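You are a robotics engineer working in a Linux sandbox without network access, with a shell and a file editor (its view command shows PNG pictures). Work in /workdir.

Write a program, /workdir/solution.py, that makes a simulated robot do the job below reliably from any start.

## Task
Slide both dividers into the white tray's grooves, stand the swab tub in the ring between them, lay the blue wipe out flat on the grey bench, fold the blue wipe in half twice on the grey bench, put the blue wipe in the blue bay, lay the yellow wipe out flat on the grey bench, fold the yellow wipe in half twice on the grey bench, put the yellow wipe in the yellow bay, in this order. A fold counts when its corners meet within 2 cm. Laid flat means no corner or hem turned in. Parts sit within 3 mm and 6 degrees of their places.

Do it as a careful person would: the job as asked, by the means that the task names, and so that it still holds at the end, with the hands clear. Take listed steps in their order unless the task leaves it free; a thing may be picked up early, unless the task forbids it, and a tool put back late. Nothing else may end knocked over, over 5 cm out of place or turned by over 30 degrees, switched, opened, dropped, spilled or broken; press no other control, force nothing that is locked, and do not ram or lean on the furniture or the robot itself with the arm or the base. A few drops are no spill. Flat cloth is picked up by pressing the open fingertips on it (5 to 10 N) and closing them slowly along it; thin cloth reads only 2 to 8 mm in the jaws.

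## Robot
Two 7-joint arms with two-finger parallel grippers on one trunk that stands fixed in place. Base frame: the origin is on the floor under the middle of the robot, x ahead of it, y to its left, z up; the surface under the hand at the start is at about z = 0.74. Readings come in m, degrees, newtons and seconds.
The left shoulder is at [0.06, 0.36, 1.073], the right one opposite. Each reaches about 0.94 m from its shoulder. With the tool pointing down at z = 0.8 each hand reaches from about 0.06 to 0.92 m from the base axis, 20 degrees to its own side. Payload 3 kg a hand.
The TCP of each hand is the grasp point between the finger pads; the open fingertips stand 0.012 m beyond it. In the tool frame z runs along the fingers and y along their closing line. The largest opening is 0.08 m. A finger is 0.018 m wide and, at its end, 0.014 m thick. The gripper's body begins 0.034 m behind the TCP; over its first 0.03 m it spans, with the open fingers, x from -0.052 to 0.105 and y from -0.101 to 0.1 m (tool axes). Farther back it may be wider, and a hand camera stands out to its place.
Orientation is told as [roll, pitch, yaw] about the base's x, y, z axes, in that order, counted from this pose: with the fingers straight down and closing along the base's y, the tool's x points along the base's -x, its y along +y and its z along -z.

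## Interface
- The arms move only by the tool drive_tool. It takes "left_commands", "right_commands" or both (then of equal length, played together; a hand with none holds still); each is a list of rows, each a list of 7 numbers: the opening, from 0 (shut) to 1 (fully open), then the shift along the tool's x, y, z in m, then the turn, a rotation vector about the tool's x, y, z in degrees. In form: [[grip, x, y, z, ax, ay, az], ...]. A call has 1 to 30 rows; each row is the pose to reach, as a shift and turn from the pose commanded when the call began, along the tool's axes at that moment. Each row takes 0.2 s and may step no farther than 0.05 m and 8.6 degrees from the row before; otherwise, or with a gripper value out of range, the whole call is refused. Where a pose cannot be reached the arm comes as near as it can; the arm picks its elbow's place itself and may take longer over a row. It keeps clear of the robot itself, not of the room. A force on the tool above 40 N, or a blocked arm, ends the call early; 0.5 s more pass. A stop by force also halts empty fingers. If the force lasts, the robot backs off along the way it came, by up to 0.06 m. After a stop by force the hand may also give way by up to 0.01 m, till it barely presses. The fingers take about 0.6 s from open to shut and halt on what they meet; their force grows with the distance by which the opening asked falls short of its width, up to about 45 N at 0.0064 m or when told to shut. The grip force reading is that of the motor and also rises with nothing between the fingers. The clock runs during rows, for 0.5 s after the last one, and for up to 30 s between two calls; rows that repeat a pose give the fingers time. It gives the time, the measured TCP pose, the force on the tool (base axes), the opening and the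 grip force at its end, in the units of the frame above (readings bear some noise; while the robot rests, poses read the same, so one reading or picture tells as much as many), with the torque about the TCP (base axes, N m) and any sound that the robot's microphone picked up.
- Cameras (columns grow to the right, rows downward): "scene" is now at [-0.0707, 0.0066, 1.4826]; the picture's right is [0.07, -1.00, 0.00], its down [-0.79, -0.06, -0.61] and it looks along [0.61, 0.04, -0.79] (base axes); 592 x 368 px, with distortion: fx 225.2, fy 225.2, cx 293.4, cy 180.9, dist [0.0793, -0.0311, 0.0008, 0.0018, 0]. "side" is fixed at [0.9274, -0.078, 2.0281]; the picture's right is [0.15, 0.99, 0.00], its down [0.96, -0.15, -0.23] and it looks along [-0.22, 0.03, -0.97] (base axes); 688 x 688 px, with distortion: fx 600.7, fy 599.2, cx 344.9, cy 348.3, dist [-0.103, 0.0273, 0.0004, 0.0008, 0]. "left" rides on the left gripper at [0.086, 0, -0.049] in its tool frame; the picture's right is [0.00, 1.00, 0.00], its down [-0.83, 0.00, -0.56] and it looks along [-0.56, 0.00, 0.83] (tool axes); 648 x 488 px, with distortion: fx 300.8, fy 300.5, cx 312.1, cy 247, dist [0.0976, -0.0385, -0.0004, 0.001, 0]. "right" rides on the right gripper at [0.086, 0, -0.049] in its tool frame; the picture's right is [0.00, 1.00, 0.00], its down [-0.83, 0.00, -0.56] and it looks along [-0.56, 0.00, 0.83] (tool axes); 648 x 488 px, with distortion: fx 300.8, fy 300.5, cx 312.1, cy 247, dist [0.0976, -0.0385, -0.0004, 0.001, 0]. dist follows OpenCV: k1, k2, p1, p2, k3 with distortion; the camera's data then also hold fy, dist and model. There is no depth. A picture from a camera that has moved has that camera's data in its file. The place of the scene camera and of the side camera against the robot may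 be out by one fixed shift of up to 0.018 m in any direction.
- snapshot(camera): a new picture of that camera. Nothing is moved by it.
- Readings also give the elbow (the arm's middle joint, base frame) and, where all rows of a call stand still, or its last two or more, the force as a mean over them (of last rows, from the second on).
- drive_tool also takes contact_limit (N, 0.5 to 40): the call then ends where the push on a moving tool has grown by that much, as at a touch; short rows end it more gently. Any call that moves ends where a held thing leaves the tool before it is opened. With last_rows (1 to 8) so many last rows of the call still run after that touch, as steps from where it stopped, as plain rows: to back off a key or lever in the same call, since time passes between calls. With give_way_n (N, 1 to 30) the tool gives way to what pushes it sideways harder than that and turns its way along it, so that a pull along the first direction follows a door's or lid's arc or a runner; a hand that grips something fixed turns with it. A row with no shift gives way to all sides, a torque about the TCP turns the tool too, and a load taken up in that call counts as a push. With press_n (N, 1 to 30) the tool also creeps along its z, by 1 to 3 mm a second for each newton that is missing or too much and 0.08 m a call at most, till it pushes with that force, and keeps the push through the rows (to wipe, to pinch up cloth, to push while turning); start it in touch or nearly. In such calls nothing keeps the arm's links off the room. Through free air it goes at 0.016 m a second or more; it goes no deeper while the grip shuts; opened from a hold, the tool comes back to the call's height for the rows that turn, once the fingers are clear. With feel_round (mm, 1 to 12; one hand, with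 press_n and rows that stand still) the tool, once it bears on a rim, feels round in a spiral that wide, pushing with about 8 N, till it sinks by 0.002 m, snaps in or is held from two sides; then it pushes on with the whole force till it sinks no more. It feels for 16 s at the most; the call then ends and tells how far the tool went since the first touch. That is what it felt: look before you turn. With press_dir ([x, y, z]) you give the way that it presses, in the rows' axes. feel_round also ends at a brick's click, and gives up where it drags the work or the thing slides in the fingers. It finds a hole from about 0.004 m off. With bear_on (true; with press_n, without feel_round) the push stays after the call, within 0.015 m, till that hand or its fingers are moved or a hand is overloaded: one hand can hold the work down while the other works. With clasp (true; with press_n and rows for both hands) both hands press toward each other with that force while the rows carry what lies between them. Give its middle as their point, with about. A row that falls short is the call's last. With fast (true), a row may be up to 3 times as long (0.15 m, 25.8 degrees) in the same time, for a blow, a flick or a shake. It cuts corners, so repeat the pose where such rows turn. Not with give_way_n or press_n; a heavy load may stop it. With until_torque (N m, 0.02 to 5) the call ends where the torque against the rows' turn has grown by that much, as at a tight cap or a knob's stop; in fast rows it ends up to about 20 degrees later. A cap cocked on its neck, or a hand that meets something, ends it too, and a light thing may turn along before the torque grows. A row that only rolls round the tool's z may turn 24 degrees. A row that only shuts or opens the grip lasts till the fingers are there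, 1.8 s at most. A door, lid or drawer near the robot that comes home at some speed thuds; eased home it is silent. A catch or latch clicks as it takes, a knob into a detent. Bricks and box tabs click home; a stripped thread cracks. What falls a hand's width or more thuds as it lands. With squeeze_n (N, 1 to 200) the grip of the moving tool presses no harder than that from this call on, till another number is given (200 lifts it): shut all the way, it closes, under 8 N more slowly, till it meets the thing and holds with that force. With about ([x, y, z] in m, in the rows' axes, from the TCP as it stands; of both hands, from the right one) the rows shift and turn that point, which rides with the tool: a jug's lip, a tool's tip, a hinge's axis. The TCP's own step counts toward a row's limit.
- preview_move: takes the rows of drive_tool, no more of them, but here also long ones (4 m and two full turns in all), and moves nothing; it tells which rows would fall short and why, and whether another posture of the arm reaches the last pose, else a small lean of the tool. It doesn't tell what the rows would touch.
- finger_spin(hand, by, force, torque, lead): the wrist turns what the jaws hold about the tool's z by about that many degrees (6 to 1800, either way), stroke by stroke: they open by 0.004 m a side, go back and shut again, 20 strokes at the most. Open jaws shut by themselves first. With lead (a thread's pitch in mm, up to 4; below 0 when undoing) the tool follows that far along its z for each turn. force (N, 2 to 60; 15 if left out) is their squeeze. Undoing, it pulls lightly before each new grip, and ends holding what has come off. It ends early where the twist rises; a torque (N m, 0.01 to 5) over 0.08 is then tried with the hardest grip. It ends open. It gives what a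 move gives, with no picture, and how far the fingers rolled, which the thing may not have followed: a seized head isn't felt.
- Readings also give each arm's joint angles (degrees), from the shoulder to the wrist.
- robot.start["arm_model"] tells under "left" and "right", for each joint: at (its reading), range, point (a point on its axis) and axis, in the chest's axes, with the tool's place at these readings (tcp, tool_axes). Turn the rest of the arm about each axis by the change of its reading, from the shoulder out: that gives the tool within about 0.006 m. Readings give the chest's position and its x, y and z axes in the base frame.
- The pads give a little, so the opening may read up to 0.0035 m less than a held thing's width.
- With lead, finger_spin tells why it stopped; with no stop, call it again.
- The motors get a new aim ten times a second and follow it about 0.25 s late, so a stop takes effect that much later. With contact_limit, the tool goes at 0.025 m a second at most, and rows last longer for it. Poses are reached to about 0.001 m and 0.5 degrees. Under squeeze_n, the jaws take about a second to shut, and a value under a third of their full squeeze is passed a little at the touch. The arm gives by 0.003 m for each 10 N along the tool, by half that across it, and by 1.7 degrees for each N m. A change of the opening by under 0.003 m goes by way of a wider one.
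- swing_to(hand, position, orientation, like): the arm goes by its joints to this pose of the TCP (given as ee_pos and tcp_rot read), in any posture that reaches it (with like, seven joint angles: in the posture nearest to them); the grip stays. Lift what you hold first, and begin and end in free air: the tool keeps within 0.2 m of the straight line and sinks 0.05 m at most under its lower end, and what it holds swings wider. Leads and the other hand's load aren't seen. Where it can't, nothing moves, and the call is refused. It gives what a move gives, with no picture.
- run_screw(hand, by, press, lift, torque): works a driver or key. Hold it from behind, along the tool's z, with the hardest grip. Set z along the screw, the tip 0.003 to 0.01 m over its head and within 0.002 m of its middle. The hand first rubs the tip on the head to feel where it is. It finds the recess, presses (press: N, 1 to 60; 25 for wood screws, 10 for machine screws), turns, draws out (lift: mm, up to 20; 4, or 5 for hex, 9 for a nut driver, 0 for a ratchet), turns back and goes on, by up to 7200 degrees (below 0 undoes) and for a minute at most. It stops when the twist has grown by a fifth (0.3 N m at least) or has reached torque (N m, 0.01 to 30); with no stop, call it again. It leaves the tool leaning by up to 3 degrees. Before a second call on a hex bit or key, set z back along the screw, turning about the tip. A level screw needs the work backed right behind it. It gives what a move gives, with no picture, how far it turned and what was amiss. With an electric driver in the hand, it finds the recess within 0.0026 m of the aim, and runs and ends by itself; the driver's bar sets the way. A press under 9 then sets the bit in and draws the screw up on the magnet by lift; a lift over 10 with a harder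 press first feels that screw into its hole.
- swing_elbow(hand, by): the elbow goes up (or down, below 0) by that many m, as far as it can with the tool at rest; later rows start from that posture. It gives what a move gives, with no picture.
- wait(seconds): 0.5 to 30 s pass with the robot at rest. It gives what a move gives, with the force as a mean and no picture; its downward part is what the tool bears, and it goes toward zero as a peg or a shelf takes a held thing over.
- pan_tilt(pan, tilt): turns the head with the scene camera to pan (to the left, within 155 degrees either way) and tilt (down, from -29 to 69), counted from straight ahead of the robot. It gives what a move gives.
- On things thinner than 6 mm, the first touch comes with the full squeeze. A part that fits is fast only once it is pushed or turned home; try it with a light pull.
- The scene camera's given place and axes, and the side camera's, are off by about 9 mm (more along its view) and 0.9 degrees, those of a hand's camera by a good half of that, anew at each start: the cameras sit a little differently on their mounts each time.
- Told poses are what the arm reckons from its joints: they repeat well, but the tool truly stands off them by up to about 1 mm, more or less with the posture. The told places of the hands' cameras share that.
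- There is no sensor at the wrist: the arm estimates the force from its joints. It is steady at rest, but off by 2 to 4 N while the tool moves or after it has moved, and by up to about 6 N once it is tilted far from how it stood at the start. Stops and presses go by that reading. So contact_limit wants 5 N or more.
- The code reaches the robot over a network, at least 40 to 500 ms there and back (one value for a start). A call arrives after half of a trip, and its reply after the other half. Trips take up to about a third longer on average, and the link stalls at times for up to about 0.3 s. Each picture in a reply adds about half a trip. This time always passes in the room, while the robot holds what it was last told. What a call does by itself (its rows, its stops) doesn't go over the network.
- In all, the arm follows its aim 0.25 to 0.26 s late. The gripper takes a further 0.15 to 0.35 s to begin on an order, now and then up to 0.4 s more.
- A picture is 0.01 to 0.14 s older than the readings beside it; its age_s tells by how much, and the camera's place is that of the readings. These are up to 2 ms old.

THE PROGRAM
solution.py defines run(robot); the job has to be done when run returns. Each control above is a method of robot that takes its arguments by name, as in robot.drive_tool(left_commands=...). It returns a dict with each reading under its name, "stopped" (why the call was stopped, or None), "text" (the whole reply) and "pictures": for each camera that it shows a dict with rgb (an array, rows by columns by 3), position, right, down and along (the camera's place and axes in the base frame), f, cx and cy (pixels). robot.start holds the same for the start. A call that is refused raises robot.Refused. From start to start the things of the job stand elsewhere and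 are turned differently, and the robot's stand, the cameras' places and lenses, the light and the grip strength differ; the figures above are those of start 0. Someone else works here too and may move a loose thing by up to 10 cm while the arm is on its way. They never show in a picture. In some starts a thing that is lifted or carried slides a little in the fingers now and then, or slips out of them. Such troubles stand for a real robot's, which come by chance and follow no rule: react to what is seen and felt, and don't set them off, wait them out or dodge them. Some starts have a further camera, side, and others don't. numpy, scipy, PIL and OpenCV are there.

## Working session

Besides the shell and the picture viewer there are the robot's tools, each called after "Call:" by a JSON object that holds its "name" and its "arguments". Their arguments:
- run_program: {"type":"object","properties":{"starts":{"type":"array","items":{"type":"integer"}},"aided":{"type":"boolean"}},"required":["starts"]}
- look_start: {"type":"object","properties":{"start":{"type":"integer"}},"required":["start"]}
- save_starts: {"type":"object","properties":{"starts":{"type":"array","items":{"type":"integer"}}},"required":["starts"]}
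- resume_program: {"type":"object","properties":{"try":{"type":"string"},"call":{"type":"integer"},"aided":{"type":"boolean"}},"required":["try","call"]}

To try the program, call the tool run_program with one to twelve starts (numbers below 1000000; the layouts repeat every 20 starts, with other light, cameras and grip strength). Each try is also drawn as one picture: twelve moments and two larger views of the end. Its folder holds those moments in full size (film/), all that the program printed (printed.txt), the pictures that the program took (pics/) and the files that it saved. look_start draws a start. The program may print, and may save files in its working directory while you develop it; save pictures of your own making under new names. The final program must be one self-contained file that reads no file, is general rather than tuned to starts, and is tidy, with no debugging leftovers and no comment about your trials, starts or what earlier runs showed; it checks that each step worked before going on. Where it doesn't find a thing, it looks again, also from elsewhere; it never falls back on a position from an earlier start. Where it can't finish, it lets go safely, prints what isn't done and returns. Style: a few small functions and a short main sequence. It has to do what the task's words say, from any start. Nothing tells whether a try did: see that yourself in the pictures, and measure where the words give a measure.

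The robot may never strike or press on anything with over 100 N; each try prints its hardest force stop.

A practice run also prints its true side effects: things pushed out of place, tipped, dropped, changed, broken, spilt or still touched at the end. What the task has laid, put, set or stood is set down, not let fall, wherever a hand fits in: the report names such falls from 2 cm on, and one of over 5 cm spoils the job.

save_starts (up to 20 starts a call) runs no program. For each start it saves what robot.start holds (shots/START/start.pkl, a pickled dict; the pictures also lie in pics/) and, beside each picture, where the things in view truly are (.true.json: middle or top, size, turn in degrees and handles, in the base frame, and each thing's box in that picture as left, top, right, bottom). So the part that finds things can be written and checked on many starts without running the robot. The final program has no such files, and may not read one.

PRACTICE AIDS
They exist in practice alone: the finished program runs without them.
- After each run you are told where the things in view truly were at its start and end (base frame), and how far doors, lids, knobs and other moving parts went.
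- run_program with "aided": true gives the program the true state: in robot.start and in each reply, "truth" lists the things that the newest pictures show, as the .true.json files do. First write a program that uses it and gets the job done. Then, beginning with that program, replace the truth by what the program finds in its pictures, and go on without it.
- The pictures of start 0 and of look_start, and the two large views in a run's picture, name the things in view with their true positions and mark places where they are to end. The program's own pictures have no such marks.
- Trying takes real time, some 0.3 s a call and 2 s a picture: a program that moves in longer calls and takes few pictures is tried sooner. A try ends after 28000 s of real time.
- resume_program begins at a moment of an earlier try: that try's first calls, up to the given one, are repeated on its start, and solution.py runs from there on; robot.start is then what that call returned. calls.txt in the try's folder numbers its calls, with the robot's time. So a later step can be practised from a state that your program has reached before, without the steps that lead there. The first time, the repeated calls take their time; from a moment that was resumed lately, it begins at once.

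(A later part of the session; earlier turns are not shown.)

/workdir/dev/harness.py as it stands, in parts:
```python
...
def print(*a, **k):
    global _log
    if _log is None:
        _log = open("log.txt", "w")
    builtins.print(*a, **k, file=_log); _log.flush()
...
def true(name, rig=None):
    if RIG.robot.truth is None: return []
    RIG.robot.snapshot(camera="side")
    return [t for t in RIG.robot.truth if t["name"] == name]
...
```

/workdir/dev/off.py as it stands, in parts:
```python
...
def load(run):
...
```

```bash
cd /workdir && cat dev/harness.py dev/x_cyc.py; cat src/b_parts.py
```

```text
# ================= development harness =================
import builtins, time, pickle, traceback
_log = None
def print(*a, **k):
    global _log
    if _log is None:
        _log = open("log.txt", "w")
    builtins.print(*a, **k, file=_log); _log.flush()
np.set_printoptions(precision=4, suppress=True, linewidth=200)
VIEWS = []
class Spy:
    def __init__(self, robot):
        self._r = robot; self.start = robot.start; self.Refused = robot.Refused; self.n = 0; self.truth = robot.start.get("truth"); self.last = robot.start
        self.elbow = [0, 0]
    def __getattr__(self, name):
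        f = getattr(self._r, name)
        def call(**kw):
            r = f(**kw); self.n += 1
            if r.get("truth") is not None and name == "snapshot": self.truth = r["truth"]
            if name == "snapshot":
                p = dict(r["pictures"][kw["camera"]]); p.pop("rgb")
                VIEWS.append(dict(n=self.n, cam=kw["camera"], pic=p, truth=r.get("truth"), fix=RIG.fix.get(kw["camera"]) if RIG else None, state={k: v for k, v in self.last.items() if k[:5] in ("left_", "right")}))
                print(f"[{self.n}] snap {kw['camera']} #{len(VIEWS)-1}")
            elif "clock" in r and "left_ee_pos" in r:
                self.last = r
                self.elbow = [max(self.elbow[0], r["left_elbow"][1]), min(self.elbow[1], r["right_elbow"][1])]
                hs = [h for h in HANDS if h + "_commands" in kw or kw.get("hand") == h]
                o = {k: v for k, v in kw.items() if "commands" not in k}
                extra = [l for l in r["text"].split("\n") if not l.startswith(("left_", "right_", "clock", "chest", "head", "left joints", "right joints", "stops so far", "hardest press"))]
                print(f"[{self.n}] t{r['clock']} {name if name != 'drive_tool' else ''}{o or ''}", *[f"{h[0]}:{r[h+'_ee_pos']}{r[h+'_tcp_rot']} F{r[h+'_force']} w{r[h+'_gripper_width']} ey{r[h+'_elbow'][1]:.2f} j{[int(j) for j in r[h+'_joint angles']]}".replace(", ", ",") for h in hs], *[" !! " + e[:150] for e in extra])
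            else:
                print(f"[{self.n}] {name}", r["text"][:300])
            return r
        return call
RIG = None
def true(name, rig=None):
    if RIG.robot.truth is None: return []
    RIG.robot.snapshot(camera="side")
    return [t for t in RIG.robot.truth if t["name"] == name]
def note(*a):
    print(*a); builtins.print(*a)
def run(robot):
    global RIG
    t = time.time()
    spy = Spy(robot)
    RIG = Rig(spy)
    try:
        experiment(RIG)
    except Exception:
        print(traceback.format_exc()); note(traceback.format_exc()[-150:])
    pickle.dump(VIEWS, open("views.pkl", "wb"))
    note("real", round(time.time() - t), "elbows", spy.elbow)

LAYOUTS = np.array([[0.5614, 0.2642, 0.9982], [0.5837, 0.2151, 0.989], [0.4935, 0.2104, 1.0358], [0.5667, 0.2768, 1.0218], [0.5899, 0.2548, 1.057], [0.4728, 0.2177, 1.0291], [0.6048, 0.2848, 1.0611], [0.5467, 0.231, 1.0385], [0.6288, 0.2162, 1.0805], [0.6068, 0.3269, 1.0164], [0.5048, 0.2366, 1.064], [0.5453, 0.2087, 1.0472], [0.5826, 0.2271, 1.0307], [0.6056, 0.2264, 1.017], [0.4628, 0.2471, 1.0186], [0.4563, 0.256, 1.0283], [0.515, 0.2658, 1.0849], [0.5355, 0.2281, 0.9809], [0.5842, 0.266, 1.003], [0.5577, 0.2604, 1.0648]])
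def layout(rig):
    return int(np.argmin(np.linalg.norm(LAYOUTS - rig.robot.start["left_ee_pos"], axis=1)))
def corners_of(colour, tag=""):
    t = true(colour + " wipe")
    if not t: return None, None
    t = t[0]
    C = np.array(t["own_corners"])
    note(tag, "d01,12,23,30,02,13", [int(round(1000 * np.linalg.norm(C[i] - C[j]))) for i, j in ((0, 1), (1, 2), (2, 3), (3, 0), (0, 2), (1, 3))], t["lies_open"], t["top_z"])
    print(t)
    return C, np.array(t["centre"])

V = dict(colour="blue")
EVENTS = open("events.txt", "w") if False else None
def ev(*a):
    global EVENTS
    if EVENTS is None: EVENTS = open("events.txt", "w")
    s = " ".join(str(np.round(1000 * x, 1).tolist()).replace(" ", "") if isinstance(x, np.ndarray) else str(x) for x in a)
    print("EV", s); builtins.print(s, file=EVENTS); EVENTS.flush()
def mm(x):
    return str(np.round(1000 * np.array(x)).astype(int).tolist()).replace(" ", "")
def cloth():
    t = [t for t in (RIG.robot.truth or []) if t["name"] == V["colour"] + " wipe"]
    return t[0] if t else None
def stack(t, turn=0):
    C = np.array(t["own_corners"])[V.get("order", [0, 1, 2, 3])]
    R = placed(frame([0, 0, 0], -turn), C - C[3])[:3]
    return f"d{mm(R[:, 0])} e{mm(R[:, 1])} z{mm(R[:, 2])} top {t['top_z']} WORST {mm(max(np.linalg.norm(C[i] - C[j]) for i, j in combinations(range(4), 2)))}"
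def mark(tag, *a):
    rig = RIG
    if tag == "survey":
        t = cloth(); s = [f"  see#{len(VIEWS)-1} t{rig.state['clock']:.0f} share {a[0].share:.2f}", [round(float(c.flaw), 1) for c in a[0].corners() if c.flaw < 1.4]]
        if t:
            C = np.array(t["own_corners"]); s += ["true", t["lies_open"], mm([np.linalg.norm(C[i] - C[j]) for i, j in ((0, 1), (1, 2), (2, 3), (3, 0), (0, 2), (1, 3))]), t["top_z"]]
        return ev(*s)
    if tag == "bay":
        t = true(V["colour"] + " wipe")
        if not t: return ev(tag, *a)
        C = np.array(t[0]["own_corners"])
        return ev("BAY", *a[1:], stack(t[0], a[0]))
    if tag in ("pre", "held", "folded"):
        t = true(V["colour"] + " wipe")
        if not t: return ev(" ", tag)
        C = np.array(t[0]["own_corners"])
        if tag == "pre":
            n, mid, d, e = a[0], a[1], way(a[2]), way(a[2] + 90)
            V["n"] = n
            far = [i for i in range(4) if (C[i] - mid) @ d > 0]
            if len(far) != 2: V["pairs"] = []; return ev("odd")
            V["pairs"] = [(i, [j for j in ((i + 1) % 4, (i - 1) % 4) if j not in far][0]) for i in far]
            V["pairs"].sort(key=(lambda p: p[0] not in V.get("top", ())) if n == 2 else (lambda p: -C[p[0]] @ e))
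            if n == 1: V["top"] = far
            else: (ot, ob), (it, ib) = V["pairs"]; V["order"] = [ot, it, ib, ob]
            V["line"] = [f"F{n} pre", mm([((C[i] + C[j] - 2 * mid) @ d, (C[i] - C[j]) @ e) for i, j in V["pairs"]])]
        elif tag == "held":
            if V["n"] == 2: ev("   held", *a, stack(t[0]))
        elif V["n"] == 2: ev(*V["line"], stack(t[0]))
        elif V["pairs"]: ev(*V["line"], "fold", mm([(C[i] - C[j])[:2] for i, j in V["pairs"]]), "WORST", mm(max(np.linalg.norm(C[i] - C[j]) for i, j in V["pairs"])))
        return
    ev(tag, *a)

def both_calibrated(rig, parts=False):
    tray = find_tray(rig)
    if parts:
        try:
            insert_divider(rig, tray, GROOVES[0], 2)
            insert_divider(rig, tray, GROOVES[1], 1)
            stand_tub(rig, tray)
        except Failed as e:
            note("RIGID", e); release(rig)
    rig.travel("right", tool([0.6, -0.4, 0.92]))
    approach(rig, {"right": ASIDE["right"]}, OPEN, 0.066)
    over = placed(tray, [-0.04, 0.15, 0.2])
    calibrate(rig, "left", tray, [tool(over, -20), tool(over, -85, -10), tool(over, -150)], 0.0005)
    return tray

def experiment(rig):
    rng = np.random.default_rng(int(np.asarray(rig.robot.start["pictures"]["scene"]["rgb"]).sum()) + 1)
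    tray = both_calibrated(rig, True)
    for colour in BAY:
        if rig.state["clock"] > 560: break
        V.update(colour=colour, steps=7, op=rng.choice([0.06, 0.075]), lead2=rng.choice([0, 0.004, 0.008]), off2=rng.choice([0, 0.012]), far=rng.choice([0.03, 0.06]), corner=rng.choice([0, 1]))
        ev("CYCLE", colour, {a: float(V[a]) for a in ("op", "lead2", "off2", "far", "corner")})
        shape = comb_flat(rig, colour, tray, np.array(true(colour + " wipe")[0]["centre"]))
        shape = square_up(rig, colour, tray, shape)
        shape = fold_once(rig, colour, tray, shape)
        shape = fold_again(rig, colour, tray, shape)
        shape = lay_again(rig, colour, tray, shape, rng.choice([0.025, 0.033, 0.041]), rng.choice([0, 0.012]))
        put_in_bay(rig, colour, tray, shape, rng.choice([0.025, 0.033, 0.041]), rng.choice([0, 0.012]))
        rig.look("right")


# ---------------------------------------------------------------- the tray and its parts

FLOOR = BENCH + 0.004                       # top of the tray's floor
BAY = {"blue": 0.111, "yellow": -0.111}     # middles of the bays, along the tray
GROOVES = (-0.029, 0.029)
LABEL = (box((-0.0527, 0.0527), (-0.0527, 0.0527), (0,))[:, None] + disc(0.007, count=16)).reshape(-1, 3)
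DIVIDER = [np.r_[box((-0.0015, 0.0015), (-0.0848, 0.0848), (0.004, 0.039)),
                 box((-0.0015, 0.0015), (-0.081, 0.081), (0.0,))],
           box((-0.006, 0.006), (-0.022, 0.022), (0.039, 0.057))]
LID = [np.r_[disc(0.021, 0.074), disc(0.021, 0.09)]]
ON_BENCH = np.array([0.02, 0.02, 1e-5, 1e-5, 1e-5, 0.3])    # how a standing thing may differ from a guess


def over_bench(point):
    return 0.2 < point[0] < 1.03 and abs(point[1]) < 0.7


def spot(view, colour, z, least=12):
    """The patches of a colour over the bench, each with its middle."""
    found = [(view.middle(blob, z), blob) for blob in view.blobs(colour, least)]
    return [(middle, blob) for middle, blob in found if over_bench(middle)]


def guess_tray(view):
    """The tray's rough pose: a blue and a yellow label with white floor between them."""
    best, brightest = None, 1.15 * np.median(view.rgb)
    labels = [[middle for middle, blob in spot(view, colour, FLOOR, 40) if 0.007 < view.area(blob, FLOOR) < 0.018]
              for colour in BAY]
    for blue, yellow in product(*labels):
        pose = frame((blue + yellow) / 2, heading(blue - yellow) - 90)
        floor = view.pixels(placed(pose, box((-0.05, -0.04, 0.04, 0.05), (-0.01, 0, 0.01), (0,))))
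        light = np.median(cv2.remap(view.rgb, np.float32([floor]), None, cv2.INTER_LINEAR).min(2))
        if abs(gap(blue, yellow) - 2 * BAY["blue"]) < 0.035 and light > brightest:
            best, brightest = pose, light
    return best


def label_edges(view, tray):
    edges = []
    for colour, y in BAY.items():
        near = [blob for middle, blob in spot(view, colour, FLOOR, 400)
                if gap(middle, placed(tray, [0, y, 0])) < 0.065]
        if near:
            edges.append((view, view.edge(near[0], colour), LABEL + [0, y, 0]))
    return edges


def calibrate(rig, hand, tray, poses, doubt):
    """Fits the hand camera's mounting error and the tray's pose to the labels seen from the poses."""
    edges = []
    for pose in poses:
        rig.travel(hand, pose)
        edges += label_edges(rig.look(hand), tray)
    if len(edges) <= len(poses):
        return None

    def residuals(x):
        return np.concatenate([misfit(nudged(view.told, x[:6]), rays, [placed(nudged(tray, x[6:]), label)])
                               for view, rays, label in edges])

    x, share = solve(residuals, [0.003] * 3 + [0.004] * 3 + [doubt, doubt, 1e-4, 1e-6, 1e-6, 5 * doubt])
    print("calib", hand, np.round(x, 4), share)  # DEV
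    if share < 0.7:
        return None
    rig.fix[hand] = x[:6]
    return nudged(tray, x[6:])


def find_tray(rig):
    """Finds the tray and calibrates the right hand's camera on it."""
    for lookout in (None, (0.6, -0.3, BENCH), (0.6, -0.1, BENCH)):
        if lookout:
            rig.travel("right", viewpoint(lookout, 0.45, 0, 15))
        tray = guess_tray(rig.look("right" if lookout else "scene"))
        if tray is not None:
            poses = [viewpoint(tray[:3, 3], *how) for how in ((0.3, -65, 10), (0.25, 0, 0), (0.3, 65, 10), (0.33, 0, 22))]
            tray = calibrate(rig, "right", tray, poses, 0.02)
        if tray is not None:
            return tray
    raise Failed("the tray was not found")


def fit_things(view, colour, blobs, model, guesses, spread):
    """Refines the poses of like things by the outlines of their patches; gives them and the share that fits."""
    rays = np.concatenate([view.edge(blob, colour) for blob in blobs] + [np.empty((0, 3))])
    if len(rays) < 20:
        return guesses, 0.0

    def poses(x):
        return [nudged(guess, part) for guess, part in zip(guesses, x.reshape(-1, 6))]

    x, share = solve(lambda x: misfit(view.pose, rays, [placed(p, solid) for p in poses(x) for solid in model]),
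                     np.tile(spread, len(guesses)))
    print("fit", colour, [np.round(coordinates("right", p @ FINGERS_DOWN), 4).tolist() for p in poses(x)], round(share, 2))  # DEV
    return poses(x), share


def in_tray(tray, point):
    return (np.abs(placed(np.linalg.inv(tray), point)[..., :2]) < (0.09, 0.195)).all(-1)


def divider_in_rest(view, tray, count):
    """Pose of the nearest of so many dividers that stand in the rest."""
    blobs = [blob for middle, blob in spot(view, "red", BENCH + 0.03, 150) if not in_tray(tray, middle)]
    if not blobs:
        return None
    points = view.on_plane(np.argwhere(np.any(blobs, 0))[::5, ::-1], BENCH + 0.03)
    yaw = wrap(heading(np.linalg.eigh(np.cov(points[:, :2].T))[1][:, 0]), 180)
    rest = frame(at_height(points.mean(0), BENCH + 0.006), yaw)
    guesses = [rest @ frame([0.044 * (k - (count - 1) / 2), 0, 0]) for k in range(count)]
    poses, share = fit_things(view, "red", blobs, DIVIDER, guesses, ON_BENCH)
    return poses[0] if share > 0.4 else None


def standing_tub(view):
    lids = spot(view, "green", BENCH + 0.085, 100)
    if not lids:
        return None
    middle, blob = lids[0]
    (pose,), share = fit_things(view, "green", [blob], LID, [frame(at_height(middle, BENCH))], ON_BENCH * [1, 1, 1, 1, 1, 1e-4])
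    return pose if share > 0.3 else None


def holding(rig):
    return 0.035 < rig.width("right") < 0.048


def take(rig, find, grasp_of):
    """Homes in on a part with the right hand and lifts it; gives its pose in the hand, if it is held."""
    rig.opening["right"] = OPEN
    for _ in range(5):
        part = find(rig.look("right"))
        if part is None:
            return None
        grasp = grasp_of(part)
        hover = grasp @ frame([0, 0, -0.065])
        if np.linalg.norm(hover[:3, 3] - rig.place("right")) < 0.008:
            break
        rig.travel("right", hover, 0.12)
    rig.opening["right"] = 0.066
    if not rig.move("right", hover, grasp, step=0.015):
        rig.grip(["right"], 0.0)
    held = np.linalg.inv(rig.pose("right")) @ part
    rig.move("right", shifted(rig.pose("right"), 0.03 * UP), step=0.01)
    return held if holding(rig) else None


def lower_into(rig, goal, rim, shifts):
    """Lowers the held part past a rim that high to its seat, trying to the sides where it lands on the rim."""
    for shift in shifts:
        over = shifted(goal, shift + (rim + 0.006) * UP)
        rig.move("right", shifted(rig.pose("right"), 0.002 * UP), over, step=0.012)
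        if not holding(rig):
            return False
        rig.move("right", shifted(goal, shift - 0.003 * UP), contact_limit=8)
        print("depth short", rig.place("right") - goal[:3, 3])  # DEV
        if rig.place("right")[2] - goal[2, 3] < rim / 2:
            return True
    return False


def release(rig):
    rig.grip(["right"], 0.06)
    rig.move("right", shifted(rig.pose("right"), 0.07 * UP))


def pushed_home(rig, top):
    """Presses on a part with the shut fingers; tells whether its top is where it belongs."""
    rig.grip(["right"], 0.0)
    rig.travel("right", tool(top + (FINGERTIP + 0.025) * UP, -90), 0.13)
    touched = rig.move("right", tool(top + (FINGERTIP - 0.008) * UP, -90), contact_limit=7)
    error = rig.place("right")[2] - FINGERTIP - top[2]
    print("pushed home", bool(touched), error)  # DEV
    rig.move("right", shifted(rig.pose("right"), 0.06 * UP))
    return touched and abs(error) < 0.003


def insert_divider(rig, tray, groove, count):
    for attempt in range(4):
        rig.opening["right"] = OPEN
        rig.travel("right", viewpoint(placed(tray, [0.17, 0, 0]), 0.36, 25 * (attempt % 2), 0))
        held = take(rig, lambda view: divider_in_rest(view, tray, count),
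                    lambda divider: reaching("right", placed(divider, [0, 0, 0.054]), heading(divider[:3, 0])))
        seat = tray @ frame([0, groove, 0], -90)
        if held is None or not rig.travel("right", shifted(seat, 0.075 * UP) @ np.linalg.inv(held), 0.14):
            continue
        view = rig.look("right")
        (pose,), _ = fit_things(view, "red", view.blobs("red", 1000)[:1], DIVIDER, [rig.pose("right") @ held],
                                [0.002, 0.001, 0.008, 0.03, 0.002, 0.03])
        print("in hand change", np.round(coordinates("right", np.linalg.inv(rig.pose("right") @ held) @ pose @ FINGERS_DOWN), 4))  # DEV
        sunk = (rig.pose("right") @ held)[2, 3] - pose[2, 3]
        shifts = np.outer([0, 1, -1, 2, -2, 3, -3], 0.0016 * seat[:3, 0])
        if not lower_into(rig, shifted(seat, sunk * UP) @ np.linalg.inv(held), 0.041, shifts):
            break
        release(rig)
        if pushed_home(rig, placed(seat, [0, 0, 0.057])):
            return
        break
    raise Failed("a divider could not be slid into its grooves")


def stand_tub(rig, tray):
    for attempt in range(4):
        rig.opening["right"] = OPEN
        lids = spot(rig.look("scene"), "green", BENCH + 0.08, 4)
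        rig.travel("right", viewpoint(lids[0][0] if lids else (0.8, -0.05, BENCH), 0.3, 20, -10), 0.18)
        held = take(rig, standing_tub,
                    lambda tub: reaching("right", placed(tub, [0, 0, 0.068]), heading(tub[:3, 3] - SHOULDER["right"])))
        if held is None:
            continue
        goal = frame(tray[:3, 3], -90 - rig.state["right_tcp_rot"][2]) @ np.linalg.inv(held)
        if not rig.travel("right", shifted(goal, 0.075 * UP), 0.15):
            continue
        rig.look("right")  # DEV
        rig.move("right", shifted(goal, 0.035 * UP), step=0.012)
        rig.move("right", shifted(goal, -0.003 * UP), contact_limit=7)
        print("depth short", rig.place("right") - goal[:3, 3])  # DEV
        release(rig)
        if pushed_home(rig, placed(tray, [0, 0, 0.09])):
            return
    raise Failed("the swab tub could not be stood in its ring")
```

```bash
cd /workdir && sed -n '/^def square_up/,$p' src_v1/d_cloth.py; grep -m3 "own_corners" -r runs/032_start*/log.txt | head -3; ls runs | tail -30; python3 - <<'E'
import json,glob
f=sorted(glob.glob('shots/0/pics/*.true.json')+glob.glob('shots/0/*.true.json'))
print(f)
d=json.load(open(f[-1]))
for t in (d if isinstance(d,list) else d.get('things',d)):
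    print(t)
E
```

```text
def square_up(rig, colour, tray, shape):
    """Turns the wipe so that its shorter diagonal runs from near right to far left, and stretches that."""
    quad = shape.quad()
    turn = wrap(49 - heading(min(quad[:2] - quad[2:], key=np.linalg.norm)), 180)
    if abs(turn) > 10 or gap(shape.middle, WORK) > 0.035:
        slide(rig, shape.middle, WORK, turn)
        shape = survey(rig, colour, tray, WORK)
    if V["iron"]:
        near, _, _, far = sorted(shape.quad(), key=lambda tip: tip @ way(49))
        poses = [abreast((near + far) / 2, gap(near, far) / 2 - inset, heading(far - near) - 90, -0.002, toe=(0, 90)) for inset in (0.04, 0.02)]
        approach(rig, poses[0], 0.0)
        press(rig, poses[0], 6)
        rig.follow(poses[1], step=0.004)
        lift_off(rig, HANDS)
        mark("iron")  # DEV
        shape = survey(rig, colour, tray, WORK)
    return shape


def midline(quad, second):
    """The ends, left and right, of the line to fold along."""
    middles = (quad + np.roll(quad, -1, 0)) / 2
    lines = [sorted(middles[k::2], key=lambda point: -point[1]) for k in (0, 1)]
    return min(lines, key=lambda line: gap(*line) if second else abs(line[0][0] - line[1][0]))


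def fold(rig, colour, tray, shape, second):
    """Lifts the wipe by its midline so that the halves hang together, and lays them down."""
    opening, inset, lean, lead = (V["op"], 0.017, 9, V["lead2"]) if second else (0.04, 0.022, 0, 0.0)
    for _ in range(6):
        left, right = midline(shape.quad(), second)
        middle, facing = (left + right) / 2, heading(left - right) - 90
        if -8 < facing < 15 and gap(middle, WORK) < 0.04:
            half = max(gap(left, right) / 2 - inset, 0.046)
            poses = abreast(middle + lead * way(facing), half, facing, lean=lean)
            approach(rig, abreast(middle, half + 0.04, facing, lean=lean), opening)
            approach(rig, poses, opening)
            mark("mism", "pre")  # DEV
            widths = pinch(rig, poses, V["F"] if second else 8)
            if widths.min() > (0.003 if second else 0.0015):
                break
            mark("missed", widths)  # DEV
            let_go(rig, HANDS, opening)
            lift_off(rig, HANDS)
            carry(rig, abreast(middle, half + 0.05, facing, 0.06, lean))
        else:
            slide(rig, middle, WORK, 4 - facing if abs(facing) < 60 else wrap(4 - facing - V["spin"], 180) + V["spin"])
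        shape = survey(rig, colour, tray, WORK)
    else:
        raise Failed(f"the {colour} wipe could not be pinched up")
    carry(rig, raised(poses, 0.03), step=0.015)
    mark("mism", "up", widths)  # DEV
    rig.look("left"), rig.look("right")  # DEV
    carry(rig, raised(poses, 0.1), abreast(WORK + [0.11, 0, 0], half, 0, 0.135, lean))
    mark("mism", "hang")  # DEV
    path = ((0.11, 0.115), (0.09, 0.095), (0.05, 0.068), (0.01, 0.04), (-0.05, 0.006))
    carry(rig, *(abreast(WORK + [x, 0, 0], half, 0, height, lean) for x, height in path), step=0.02)
    let_go(rig, HANDS, 0.035)
    lift_off(rig, HANDS)
    carry(rig, abreast(WORK, half + 0.05, 0, 0.06, lean))
    mark("gaps", "fold")  # DEV
    return survey(rig, colour, tray, WORK)


def even_up(rig, shape):
    """Pushes on the open edge of the folded wipe, so that the layers that stick out go back."""
    right, left = sorted(sorted(shape.quad(), key=lambda tip: tip[0])[2:], key=lambda tip: tip[1])
    facing = heading(left - right) - 90
    poses = {"left": tool((left + right) / 2 + 0.022 * way(facing), facing)}
    approach(rig, poses, OPEN)
    press(rig, poses, 2)
    for by in (-0.04 * way(facing), 0.015 * way(facing) + 0.003 * UP):
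        rig.move("left", shifted(rig.pose("left"), by), step=0.006)
    lift_off(rig, poses)
    mark("bay", 0, "evened")  # DEV


def put_in_bay(rig, colour, tray, shape):
    """Pinches the folded wipe at its middle and sets it down in its bay."""
    quad = shape.quad()
    yaw = wrap(heading(quad[0] + quad[1] - quad[2] - quad[3]), 90)
    poses = {"right": tool(quad.mean(0), yaw)}
    approach(rig, {"left": ASIDE["left"]}, OPEN, 0.1)
    approach(rig, poses, V["taco"])
    widths = pinch(rig, poses, 10)
    z = rig.place("right")[2] + FLOOR - BENCH
    goal = {"right": tool(at_height(placed(tray, [0, BAY[colour], 0]), z), heading(tray[:3, 0]) - 90 * np.sign(BAY[colour]))}
    carry(rig, raised(poses, 0.12), raised({"right": shifted(goal["right"], [0, 0.11 - BAY[colour], 0])}, 0.16))
    rig.state = rig.robot.swing_elbow(hand="right", by=0.1)
    carry(rig, raised(goal, 0.16))
    mark("bay", rig.state["right_tcp_rot"][2] - yaw, "held")  # DEV
    carry(rig, goal, step=0.015)
    let_go(rig, poses, V["taco"])
    lift_off(rig, poses, 0.12)
    mark("bay", rig.state["right_tcp_rot"][2] - yaw, widths)  # DEV
024_start21
024_start22
024_start23
024_start25
024_start26
024_start27
024_start28
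024_start30
024_start31
024_start33
024_start36
025_start14
026_start14
027_start14
028_start14
029_start31
030_start20
031_start20
032_start40
032_start41
032_start44
032_start45
032_start46
032_start49
032_start50
032_start51
032_start52
032_start55
032_start57
032_start59
['shots/0/pics/000_left.true.json', 'shots/0/pics/000_right.true.json', 'shots/0/pics/000_scene.true.json', 'shots/0/pics/000_side.true.json']
{'name': 'red divider', 'centre': [0.792, -0.352, 0.774], 'size': [0.17, 0.012, 0.057], 'yaw': -83.0, 'tilt': 0, 'foot_top_z': [0.746, 0.803], 'box': [164, 434, 247, 458]}
{'name': 'red divider', 'centre': [0.836, -0.346, 0.774], 'size': [0.17, 0.012, 0.057], 'yaw': -83.0, 'tilt': 0, 'foot_top_z': [0.746, 0.803], 'box': [168, 455, 252, 479]}
{'name': 'swab tub', 'centre': [0.794, -0.056, 0.785], 'size': [0.042, 0.042, 0.09], 'yaw': -125.0, 'tilt': 0, 'foot_top_z': [0.74, 0.83], 'box': [336, 413, 357, 438]}
{'name': 'blue wipe', 'centre': [0.674, 0.419, 0.758], 'corners': [[0.772, 0.398, 0.748], [0.759, 0.481, 0.745], [0.61, 0.477, 0.741], [0.664, 0.314, 0.741]], 'top_z': 0.801, 'own_corners': [[0.61, 0.477, 0.741], [0.615, 0.39, 0.741], [0.664, 0.314, 0.741], [0.759, 0.481, 0.745]], 'lies_open': 0.32, 'box': [503, 309, 585, 387]}
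{'name': 'grey bench', 'top': [0.62, 0.052, 0.74], 'size': [1.18, 0.79], 'yaw': -90.0}
{'name': 'blue bay', 'top': [0.64, -0.187, 0.744], 'size': [0.17, 0.158], 'yaw': 180.0}
{'name': 'yellow wipe', 'centre': [0.702, 0.123, 0.755], 'corners': [[0.791, 0.093, 0.749], [0.65, 0.233, 0.741], [0.598, 0.182, 0.75], [0.632, 0.016, 0.745]], 'top_z': 0.786, 'own_corners': [[0.743, 0.062, 0.741], [0.78, 0.173, 0.764], [0.65, 0.233, 0.741], [0.632, 0.016, 0.745]], 'lies_open': 0.43, 'box': [368, 323, 467, 416]}
{'name': 'yellow bay', 'top': [0.64, -0.409, 0.744], 'size': [0.17, 0.158], 'yaw': 180.0}
{'name': 'white tray', 'centre': [0.64, -0.298, 0.762], 'size': [0.18, 0.39, 0.045], 'yaw': 180.0, 'tilt': 0, 'foot_top_z': [0.74, 0.785], 'box': [129, 318, 320, 428]}
{'name': 'black slotted rest', 'centre': [0.814, -0.349, 0.75], 'size': [0.09, 0.088, 0.02], 'yaw': -83.0, 'tilt': 0, 'foot_top_z': [0.74, 0.76], 'box': [184, 431, 237, 484]}
```

```bash
cd /workdir && grep -hE "CYCLE|^F[12]|BAY|missed|SPINE|held" runs/032_start*/events.txt | head -150; cat dev/x_tr.py dev/x_one.py dev/res.py dev/x_fix.py
```

```text
CYCLE blue {'op': 0.06, 'lead2': 0.0, 'off2': 0.012, 'far': 0.06, 'corner': 1.0}
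F1 pre [[-3,-4],[2,0]] fold [[3,-2],[6,-2]] WORST 6
   held [3.0] d[18,11,5] e[-3,11,10] z[5,-26,-2] top 0.898 WORST 35
F2 pre [[-4,1],[0,-2]] d[8,37,11] e[-7,9,16] z[3,-1,-1] top 0.767 WORST 38
SPINE left 0.041 0.012 size [140,128] [123,147,133,134]
   held [3.0] d[7,5,3] e[-4,8,9] z[7,-26,0] top 0.913 WORST 35
BAY relaid d[3,34,8] e[-7,8,13] z[4,-1,-1] top 0.764 WORST 35
SPINE right 0.025 0.0 size [140,127] [121,146,133,133]
BAY held 0.003 d[18,10,6] e[-4,12,6] z[4,-27,2] top 0.901 WORST 36
BAY FINAL d[4,31,1] e[-7,7,7] z[6,0,1] top 0.774 WORST 32
CYCLE yellow {'op': 0.075, 'lead2': 0.008, 'off2': 0.0, 'far': 0.03, 'corner': 1.0}
F1 pre [[-3,-8],[-1,-2]] fold [[1,-7],[5,-2]] WORST 7
   held [3.6] d[36,23,10] e[1,4,1] z[13,4,-2] top 0.894 WORST 38
F2 pre [[-24,1],[-15,-3]] d[-4,6,11] e[7,12,8] z[5,5,3] top 0.761 WORST 15
SPINE left 0.041 0.012 size [127,124] [123,121,132,126]
   held [8.6] d[27,-18,-44] e[23,55,35] z[30,-31,-31] top 0.906 WORST 94
BAY relaid d[-22,5,-30] e[22,58,38] z[3,0,0] top 0.791 WORST 58
SPINE right 0.033 0.012 size [141,110] [97,171,131,113]
missed [8.3]
SPINE right 0.041 0.012 size [140,112] [123,96,159,131]
BAY held 0.003 d[-7,5,-72] e[25,17,170] z[28,-53,-24] top 0.912 WORST 186
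BAY FINAL d[-8,92,76] e[34,15,159] z[-12,-2,3] top 0.79 WORST 176
CYCLE blue {'op': 0.075, 'lead2': 0.008, 'off2': 0.012, 'far': 0.03, 'corner': 1.0}
F1 pre [[1,-8],[4,-6]] fold [[23,-16],[8,-15]] WORST 28
   held [3.7] d[33,14,12] e[21,39,17] z[22,2,-7] top 0.89 WORST 45
F2 pre [[-33,2],[-2,17]] d[-14,2,9] e[15,35,20] z[8,4,5] top 0.787 WORST 35
SPINE left 0.025 0.0 size [127,125] [137,131,112,124]
   held [3.1] d[34,13,13] e[20,41,14] z[43,30,8] top 0.914 WORST 58
BAY relaid d[-26,-19,-1] e[21,46,22] z[7,3,6] top 0.774 WORST 50
SPINE right 0.041 0.0 size [135,131] [142,132,127,129]
BAY held 0.0035 d[52,39,37] e[-4,23,15] z[58,37,9] top 0.906 WORST 78
BAY FINAL d[-41,-30,-7] e[12,38,26] z[4,4,5] top 0.774 WORST 49
CYCLE yellow {'op': 0.075, 'lead2': 0.008, 'off2': 0.0, 'far': 0.06, 'corner': 1.0}
F1 pre [[-1,2],[-3,1]] fold [[5,0],[2,4]] WORST 5
   held [3.3] d[60,29,5] e[22,3,5] z[21,4,-6] top 0.895 WORST 67
F2 pre [[-15,-1],[-19,2]] d[-17,6,13] e[-20,-5,2] z[1,1,2] top 0.764 WORST 37
SPINE left 0.033 0.0 size [130,130] [126,119,134,141]
   held [3.3] d[35,27,7] e[-17,3,2] z[31,10,-1] top 0.912 WORST 50
BAY relaid d[-17,2,9] e[-11,8,4] z[3,4,3] top 0.763 WORST 30
SPINE right 0.025 0.0 size [125,126] [119,120,131,133]
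BAY held 0.0031 d[25,17,5] e[-3,13,-1] z[26,10,3] top 0.9 WORST 36
BAY FINAL d[-14,-3,0] e[1,16,-1] z[4,3,3] top 0.768 WORST 19
CYCLE blue {'op': 0.06, 'lead2': 0.0, 'off2': 0.0, 'far': 0.03, 'corner': 1.0}
F1 pre [[2,4],[0,1]] fold [[4,3],[4,2]] WORST 5
   held [3.4] d[14,9,5] e[-9,1,3] z[2,0,-2] top 0.897 WORST 17
F2 pre [[5,-1],[0,-1]] d[12,8,8] e[-6,-3,3] z[6,1,1] top 0.758 WORST 15
SPINE left 0.033 0.0 size [126,127] [124,126,129,126]
   held [7.0] d[14,6,4] e[3,2,4] z[7,1,-2] top 0.904 WORST 16
BAY relaid d[0,5,6] e[-5,2,2] z[7,3,1] top 0.763 WORST 11
SPINE right 0.025 0.012 size [125,126] [123,123,127,129]
BAY held 0.0028 d[17,13,12] e[-14,-1,-2] z[19,1,-1] top 0.895 WORST 29
BAY FINAL d[-10,4,4] e[-11,0,-1] z[5,3,2] top 0.766 WORST 18
CYCLE yellow {'op': 0.075, 'lead2': 0.008, 'off2': 0.012, 'far': 0.03, 'corner': 1.0}
F1 pre [[8,-10],[8,11]] fold [[18,-6],[5,-11]] WORST 19
   held [3.4] d[44,39,24] e[0,14,7] z[11,2,3] top 0.895 WORST 45
F2 pre [[-18,1],[-1,14]] d[-5,5,-1] e[-1,13,8] z[7,5,1] top 0.762 WORST 17
SPINE left 0.033 0.0 size [124,124] [120,123,129,125]
   held [3.4] d[37,42,15] e[-9,0,2] z[27,17,6] top 0.913 WORST 47
BAY relaid d[-15,-4,1] e[-2,9,5] z[7,5,1] top 0.759 WORST 18
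SPINE right 0.025 0.0 size [126,125] [124,127,127,125]
BAY held 0.0031 d[42,33,16] e[20,18,10] z[32,21,2] top 0.904 WORST 56
BAY FINAL d[-15,-12,1] e[5,9,6] z[7,6,1] top 0.766 WORST 17
CYCLE blue {'op': 0.075, 'lead2': 0.008, 'off2': 0.0, 'far': 0.03, 'corner': 1.0}
F1 pre [[1,-11],[0,-23]] fold [[30,-22],[5,-23]] WORST 37
   held [4.1] d[55,35,24] e[-8,8,1] z[41,8,17] top 0.898 WORST 69
F2 pre [[-35,-2],[10,23]] d[-22,5,-7] e[-9,16,12] z[5,2,2] top 0.768 WORST 37
SPINE left 0.033 0.0 size [130,130] [125,131,135,130]
   held [3.4] d[32,24,16] e[-14,4,-1] z[49,16,17] top 0.913 WORST 60
BAY relaid d[-29,2,-5] e[-10,15,10] z[3,3,2] top 0.77 WORST 40
SPINE right 0.041 0.0 size [126,130] [129,132,131,119]
BAY held 0.0037 d[13,14,12] e[-9,8,3] z[43,17,19] top 0.907 WORST 46
BAY FINAL d[-37,-12,-17] e[-9,11,6] z[4,3,3] top 0.774 WORST 38
CYCLE yellow {'op': 0.06, 'lead2': 0.0, 'off2': 0.012, 'far': 0.06, 'corner': 0.0}
F1 pre [[3,0],[6,-4]] fold [[4,0],[7,-2]] WORST 7
   held [3.4] d[37,29,5] e[-19,-24,6] z[12,11,2] top 0.896 WORST 43
F2 pre [[5,2],[7,-1]] d[8,4,6] e[-22,-23,6] z[3,0,0] top 0.763 WORST 29
SPINE left 0.033 0.0 size [127,134] [125,119,144,135]
   held [3.4] d[45,46,11] e[-9,-14,3] z[13,17,6] top 0.914 WORST 51
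BAY relaid d[12,-1,4] e[-15,-24,5] z[5,0,0] top 0.764 WORST 29
SPINE right 0.041 0.0 size [124,134] [121,122,146,127]
BAY held 0.0037 d[36,33,17] e[-14,-22,2] z[15,18,13] top 0.905 WORST 44
BAY FINAL d[2,-8,-3] e[-13,-19,7] z[6,0,2] top 0.77 WORST 27
CYCLE blue {'op': 0.06, 'lead2': 0.0, 'off2': 0.0, 'far': 0.03, 'corner': 1.0}
F1 pre [[0,-2],[2,-2]] fold [[6,-3],[7,-1]] WORST 10
   held [6.3] d[41,53,-55] e[-12,86,28] z[-15,-35,-36] top 0.891 WORST 123
F2 pre [[1,1],[5,0]] d[15,92,-24] e[-20,112,26] z[0,2,0] top 0.771 WORST 153
SPINE left 0.025 0.0 size [143,185] [175,154,197,135]
   held [3.5] d[-3,-9,-53] e[-18,103,4] z[-15,-60,-60] top 0.912 WORST 129
BAY relaid d[17,54,29] e[-19,146,16] z[-3,-1,-4] top 0.774 WORST 169
SPINE right 0.033 0.012 size [143,180] [160,161,204,131]
BAY held 0.0034 d[-3,-27,-7] e[-18,60,7] z[-15,-68,-68] top 0.91 WORST 97
BAY FINAL d[10,67,68] e[-14,127,15] z[12,26,0] top 0.787 WORST 153
CYCLE yellow {'op': 0.06, 'lead2': 0.0, 'off2': 0.012, 'far': 0.03, 'corner': 1.0}
F1 pre [[-6,2],[2,-6]] fold [[5,-4],[5,-4]] WORST 8
   held [2.9] d[41,47,7] e[-13,-23,6] z[8,14,-1] top 0.898 WORST 54
F2 pre [[-1,4],[7,4]] d[14,3,7] e[-8,-20,10] z[6,2,1] top 0.765 WORST 30
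SPINE left 0.025 0.0 size [127,130] [123,118,138,137]
   held [2.9] d[40,43,19] e[0,-4,2] z[-11,-19,-1] top 0.908 WORST 47
BAY relaid d[29,38,14] e[12,12,18] z[4,0,-2] top 0.763 WORST 40
SPINE right 0.033 0.0 size [137,122] [129,123,145,122]
BAY held 0.0034 d[36,35,15] e[-19,-18,-3] z[-7,-19,-1] top 0.902 WORST 44
BAY FINAL d[24,33,7] e[1,1,8] z[6,2,1] top 0.769 WORST 33
CYCLE blue {'op': 0.075, 'lead2': 0.004, 'off2': 0.012, 'far': 0.03, 'corner': 0.0}
F1 pre [[4,-2],[0,-6]] fold [[7,0],[1,0]] WORST 9
   held [3.2] d[39,16,16] e[-18,-2,3] z[19,0,-3] top 0.895 WORST 47
F2 pre [[-11,-4],[-11,2]] d[-4,11,8] e[-21,-4,3] z[10,0,1] top 0.776 WORST 28
SPINE left 0.041 0.0 size [128,132] [119,132,146,125]
   held [3.4] d[56,19,16] e[-37,-16,-15] z[45,11,11] top 0.916 WORST 81
BAY relaid d[-16,22,17] e[-59,-29,-32] z[10,5,5] top 0.772 WORST 62
SPINE right 0.033 0.012 size [121,141] [122,128,160,117]
BAY held 0.0034 d[51,27,25] e[-54,-21,-17] z[26,-7,-10] top 0.902 WORST 79
BAY FINAL d[-33,-12,-14] e[-15,-5,-7] z[8,8,7] top 0.773 WORST 37
CYCLE yellow {'op': 0.075, 'lead2': 0.004, 'off2': 0.012, 'far': 0.06, 'corner': 0.0}
F1 pre [[0,0],[-7,-2]] fold [[4,-1],[2,3]] WORST 5
   held [3.2] d[41,27,5] e[-15,1,-2] z[14,5,-5] top 0.896 WORST 46
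F2 pre [[-10,-3],[-12,-1]] d[5,10,16] e[-1,17,4] z[3,6,5] top 0.76 WORST 21
SPINE left 0.041 0.0 size [127,123] [120,122,134,123]
   held [2.8] d[27,21,6] e[-24,-12,-7] z[30,14,1] top 0.911 WORST 47
BAY relaid d[-9,4,10] e[-8,3,0] z[3,4,2] top 0.762 WORST 21
SPINE right 0.025 0.012 size [125,125] [121,129,130,121]
BAY held 0.0076 d[15,6,4] e[-11,-1,-7] z[32,12,-1] top 0.898 WORST 37
BAY FINAL d[-23,-7,2] e[-8,0,-4] z[3,4,3] top 0.769 WORST 25
CYCLE blue {'op': 0.075, 'lead2': 0.004, 'off2': 0.012, 'far': 0.03, 'corner': 0.0}
F1 pre [[-2,-10],[-1,-9]] fold [[2,-4],[7,-2]] WORST 7
   held [4.8] d[28,19,15] e[10,11,12] z[10,-8,-6] top 0.884 WORST 31
F2 pre [[-6,2],[0,-3]] d[4,18,15] e[1,6,16] z[7,0,0] top 0.765 WORST 22
SPINE left 0.041 0.0 size [127,124] [122,127,126,126]
   held [4.0] d[29,24,16] e[23,14,8] z[19,-1,-1] top 0.913 WORST 42
BAY relaid d[7,13,11] e[18,12,13] z[9,3,1] top 0.773 WORST 21
SPINE right 0.033 0.0 size [122,122] [117,120,128,124]
BAY held 0.0046 d[23,13,11] e[8,13,9] z[10,-8,-8] top 0.894 WORST 26
BAY FINAL d[3,11,9] e[3,6,4] z[9,3,2] top 0.775 WORST 13
CYCLE yellow {'op': 0.06, 'lead2': 0.008, 'off2': 0.012, 'far': 0.03, 'corner': 1.0}
F1 pre [[-2,-4],[0,-6]] fold [[3,-2],[10,-2]] WORST 10
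   held [4.5] d[46,36,10] e[-6,-3,16] z[0,-1,-3] top 0.895 WORST 46
F2 pre [[-12,1],[-8,-6]] d[17,13,10] e[-1,-1,16] z[6,0,1] top 0.783 WORST 19
SPINE left 0.025 0.012 size [116,127] [127,127,128,104]
   held [3.8] d[22,11,3] e[-9,-6,15] z[6,5,3] top 0.913 WORST 31
BAY relaid d[9,5,3] e[-8,-9,12] z[7,0,1] top 0.781 WORST 22
SPINE right 0.041 0.0 size [115,130] [126,125,134,106]
BAY held 0.0042 d[14,2,4] e[5,5,28] z[7,6,4] top 0.914 WORST 29
BAY FINAL d[15,10,5] e[11,10,33] z[6,-1,0] top 0.791 WORST 33
CYCLE blue {'op': 0.075, 'lead2': 0.0, 'off2': 0.0, 'far': 0.06, 'corner': 1.0}
F1 pre [[1,3],[-1,-7]] fold [[7,-5],[4,-4]] WORST 9
   held [3.2] d[32,15,16] e[-3,16,3] z[1,-23,1] top 0.901 WORST 35
F2 pre [[-1,2],[8,5]] d[12,37,8] e[1,19,10] z[5,0,0] top 0.769 WORST 42
SPINE left 0.033 0.012 size [141,123] [130,123,151,124]
   held [2.8] d[27,13,16] e[-5,14,6] z[7,-21,2] top 0.913 WORST 37
BAY relaid d[4,31,3] e[-8,13,8] z[3,0,1] top 0.771 WORST 34
SPINE right 0.041 0.012 size [137,122] [116,148,130,127]

def pack_axes(rig, tray, side=1):
    shape = survey(rig, V["colour"], tray, WORK)
    C = np.array(true(V["colour"] + " wipe")[0]["own_corners"]).mean(0)
    quad = shape.quad(); k = gap(quad, C).argmin(); tip = quad[k]
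    return shape, tip, tip - quad[(k + side) % 4], tip - quad[(k - side) % 4]

def spine(rig, tray, s, frac, opening, force, hand="left", flip=False):
    shape, tip, D, E = pack_axes(rig, tray)
    d = unit(D)
    grab = tip - D - frac * E + (s - opening / 2) * d
    poses = {hand: tool(grab, heading(d) - 90 * SIDE[hand])}
    ev("SPINE", s, frac, opening, force, "share %.3f" % shape.share)
    approach(rig, poses, opening)
    widths = pinch(rig, poses, force)
    rig.look(hand)
    at = lambda x, h: {hand: tool([WORK[0] + x, WORK[1], TOUCH + h], -90 * SIDE[hand])}
    carry(rig, raised({hand: shifted(poses[hand], 0.015 * d)}, 0.04), step=0.012)
    rig.look(hand)
    carry(rig, at(0.05, 0.11), at(0.11, 0.15), step=0.015)
    mark("bay", 0, "held", widths)
    rig.look(hand)
    carry(rig, at(0.11, 0.125), at(0.05, 0.095), at(0.0, 0.06), at(-0.06, 0.006), step=0.015)
    let_go(rig, poses, 0.035)
    lift_off(rig, poses)
    mark("bay", 0, "after")

def around(rig, tray, s, force, hand="left"):
    shape, tip, D, E = pack_axes(rig, tray)
    out = unit(unit(D) + unit(E))
    poses = {hand: tool(tip - s * out, heading(out) - (180 if hand == "left" else 0))}
    ev("AROUND", s, force, "share %.3f" % shape.share)
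    approach(rig, poses, OPEN)
    widths = pinch(rig, poses, force)
    rig.look(hand)
    z = rig.place(hand)[2] - TOUCH
    at = lambda s, h: raised({hand: shifted(poses[hand], s * out)}, h)
    carry(rig, at(-0.01, 0.04), step=0.012)
    mark("bay", heading(D), "up", widths)
    rig.look(hand)
    carry(rig, at(-0.1, 0.17), step=0.015)
    mark("bay", heading(D), "held")
    rig.look(hand)
    carry(rig, at(-0.1, 0.15), at(-0.04, 0.08), at(0.01, 0.015), at(0.02, 0.008), at(0.02, z + 0.002), step=0.012)
    let_go(rig, poses, OPEN)
    lift_off(rig, poses)
    mark("bay", heading(D), "after")

def experiment(rig):
    tray = resumed(rig)
    V.update(colour="blue", order=[0, 3, 2, 1])
    trial(rig, tray)
    survey(rig, "blue", tray, WORK)
    note("".join(l for l in open("events.txt") if "see#" not in l))

def lay(rig, hand, end, yaw, back, path, step=0.015):
    carry(rig, *({hand: tool(at_height(end, TOUCH + h) + x * way(back), yaw)} for x, h in path), step=step)

def fold2(rig, tray, opening, force, lead=0.0, off=0.0, hand="left"):
    shape = survey(rig, V["colour"], tray, WORK)
    left, right = midline(shape.quad(), True)
    middle, facing = (left + right) / 2, heading(left - right) - 90
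    poses = {hand: tool(middle + lead * way(facing) + off * way(facing + 90), facing - 90)}
    approach(rig, poses, opening)
    widths = pinch(rig, poses, force)
    rig.look(hand)
    carry(rig, raised(poses, 0.04), step=0.015)
    rig.look(hand)
    carry(rig, raised(poses, 0.1))
    lay(rig, hand, WORK, -90, 0, [(0.12, 0.135)], 0.02)
    mark("bay", 0, "held", widths)
    rig.look(hand)
    L = 0.1225 - opening / 2
    lay(rig, hand, WORK, -90, 0, [(0.12, L + 0.02), (0.05, L - 0.012), (0.0, 0.045), (-0.06, 0.006)])
    let_go(rig, poses, 0.035)
    lift_off(rig, poses)
    mark("bay", 0, "folded")

def to_bay(rig, tray, s=0.025, colour="blue"):
    shape = survey(rig, V["colour"], tray, WORK)
    right, left = sorted(sorted(shape.quad(), key=lambda tip: tip[0])[:2], key=lambda tip: tip[1])
    yaw = heading(left - right)
    poses = {"right": tool((left + right) / 2 + (s - 0.025) * way(yaw - 90), yaw)}
    approach(rig, {"left": ASIDE["left"]}, OPEN, 0.1)
    approach(rig, poses, 0.05)
    widths = pinch(rig, poses, 8)
    carry(rig, raised({"right": shifted(poses["right"], 0.015 * way(yaw - 90))}, 0.04), raised({"right": shifted(poses["right"], 0.08 * way(yaw - 90))}, 0.13), step=0.015)
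    yaw = heading(tray[:3, 0]) - 90 * np.sign(BAY[colour])
    bay = placed(tray, [0, BAY[colour], 0])
    lay(rig, "right", bay, yaw, yaw - 90, [(0.15, 0.14)], 0.025)
    mark("bay", yaw - 90, "held", widths)
    lay(rig, "right", bay, yaw, yaw - 90, [(0.07, 0.105), (-0.02, 0.06), (-0.06, 0.038)], 0.012)
    mark("bay", yaw - 90, "over")
    rig.look("right")
    lay(rig, "right", bay, yaw, yaw - 90, [(-0.045, 0.01)], 0.008)
    rig.look("right")
    let_go(rig, poses, 0.025)
    lift_off(rig, poses, 0.12)
    mark("bay", yaw - 90, "in bay")
    rig.look("right")

def experiment(rig):
    tray = resumed(rig)
    V.update(colour="blue", order=[0, 3, 2, 1])
    trial(rig, tray)
    note("".join(l for l in open("events.txt") if "see#" not in l))
import pickle,sys
V=pickle.load(open(f'/workdir/runs/{sys.argv[1]}/views.pkl','rb'))
F={c:[v['fix'].tolist() for v in V if v['cam']==c][-1] for c in ('left','right')}
open('/workdir/dev/x_fix.py','w').write(f"\ndef resumed(rig):\n    rig.fix.update({{k: np.array(v) for k, v in {F}.items()}})\n    return frame([0.64, -0.298, 0.744])\n")

def resumed(rig):
    rig.fix.update({k: np.array(v) for k, v in {'left': [0.0016935227724147533, -0.001989803497068069, -0.0077624995586429435, 0.01290447491927127, -0.0029964696130335674, -0.0007360641555865443], 'right': [0.004207118756471178, -0.0014034499348015356, 0.001861094648333664, -0.001612055516731573, -0.010893359539033467, 0.008449722206067174]}.items()})
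    return frame([0.64, -0.298, 0.744])
```

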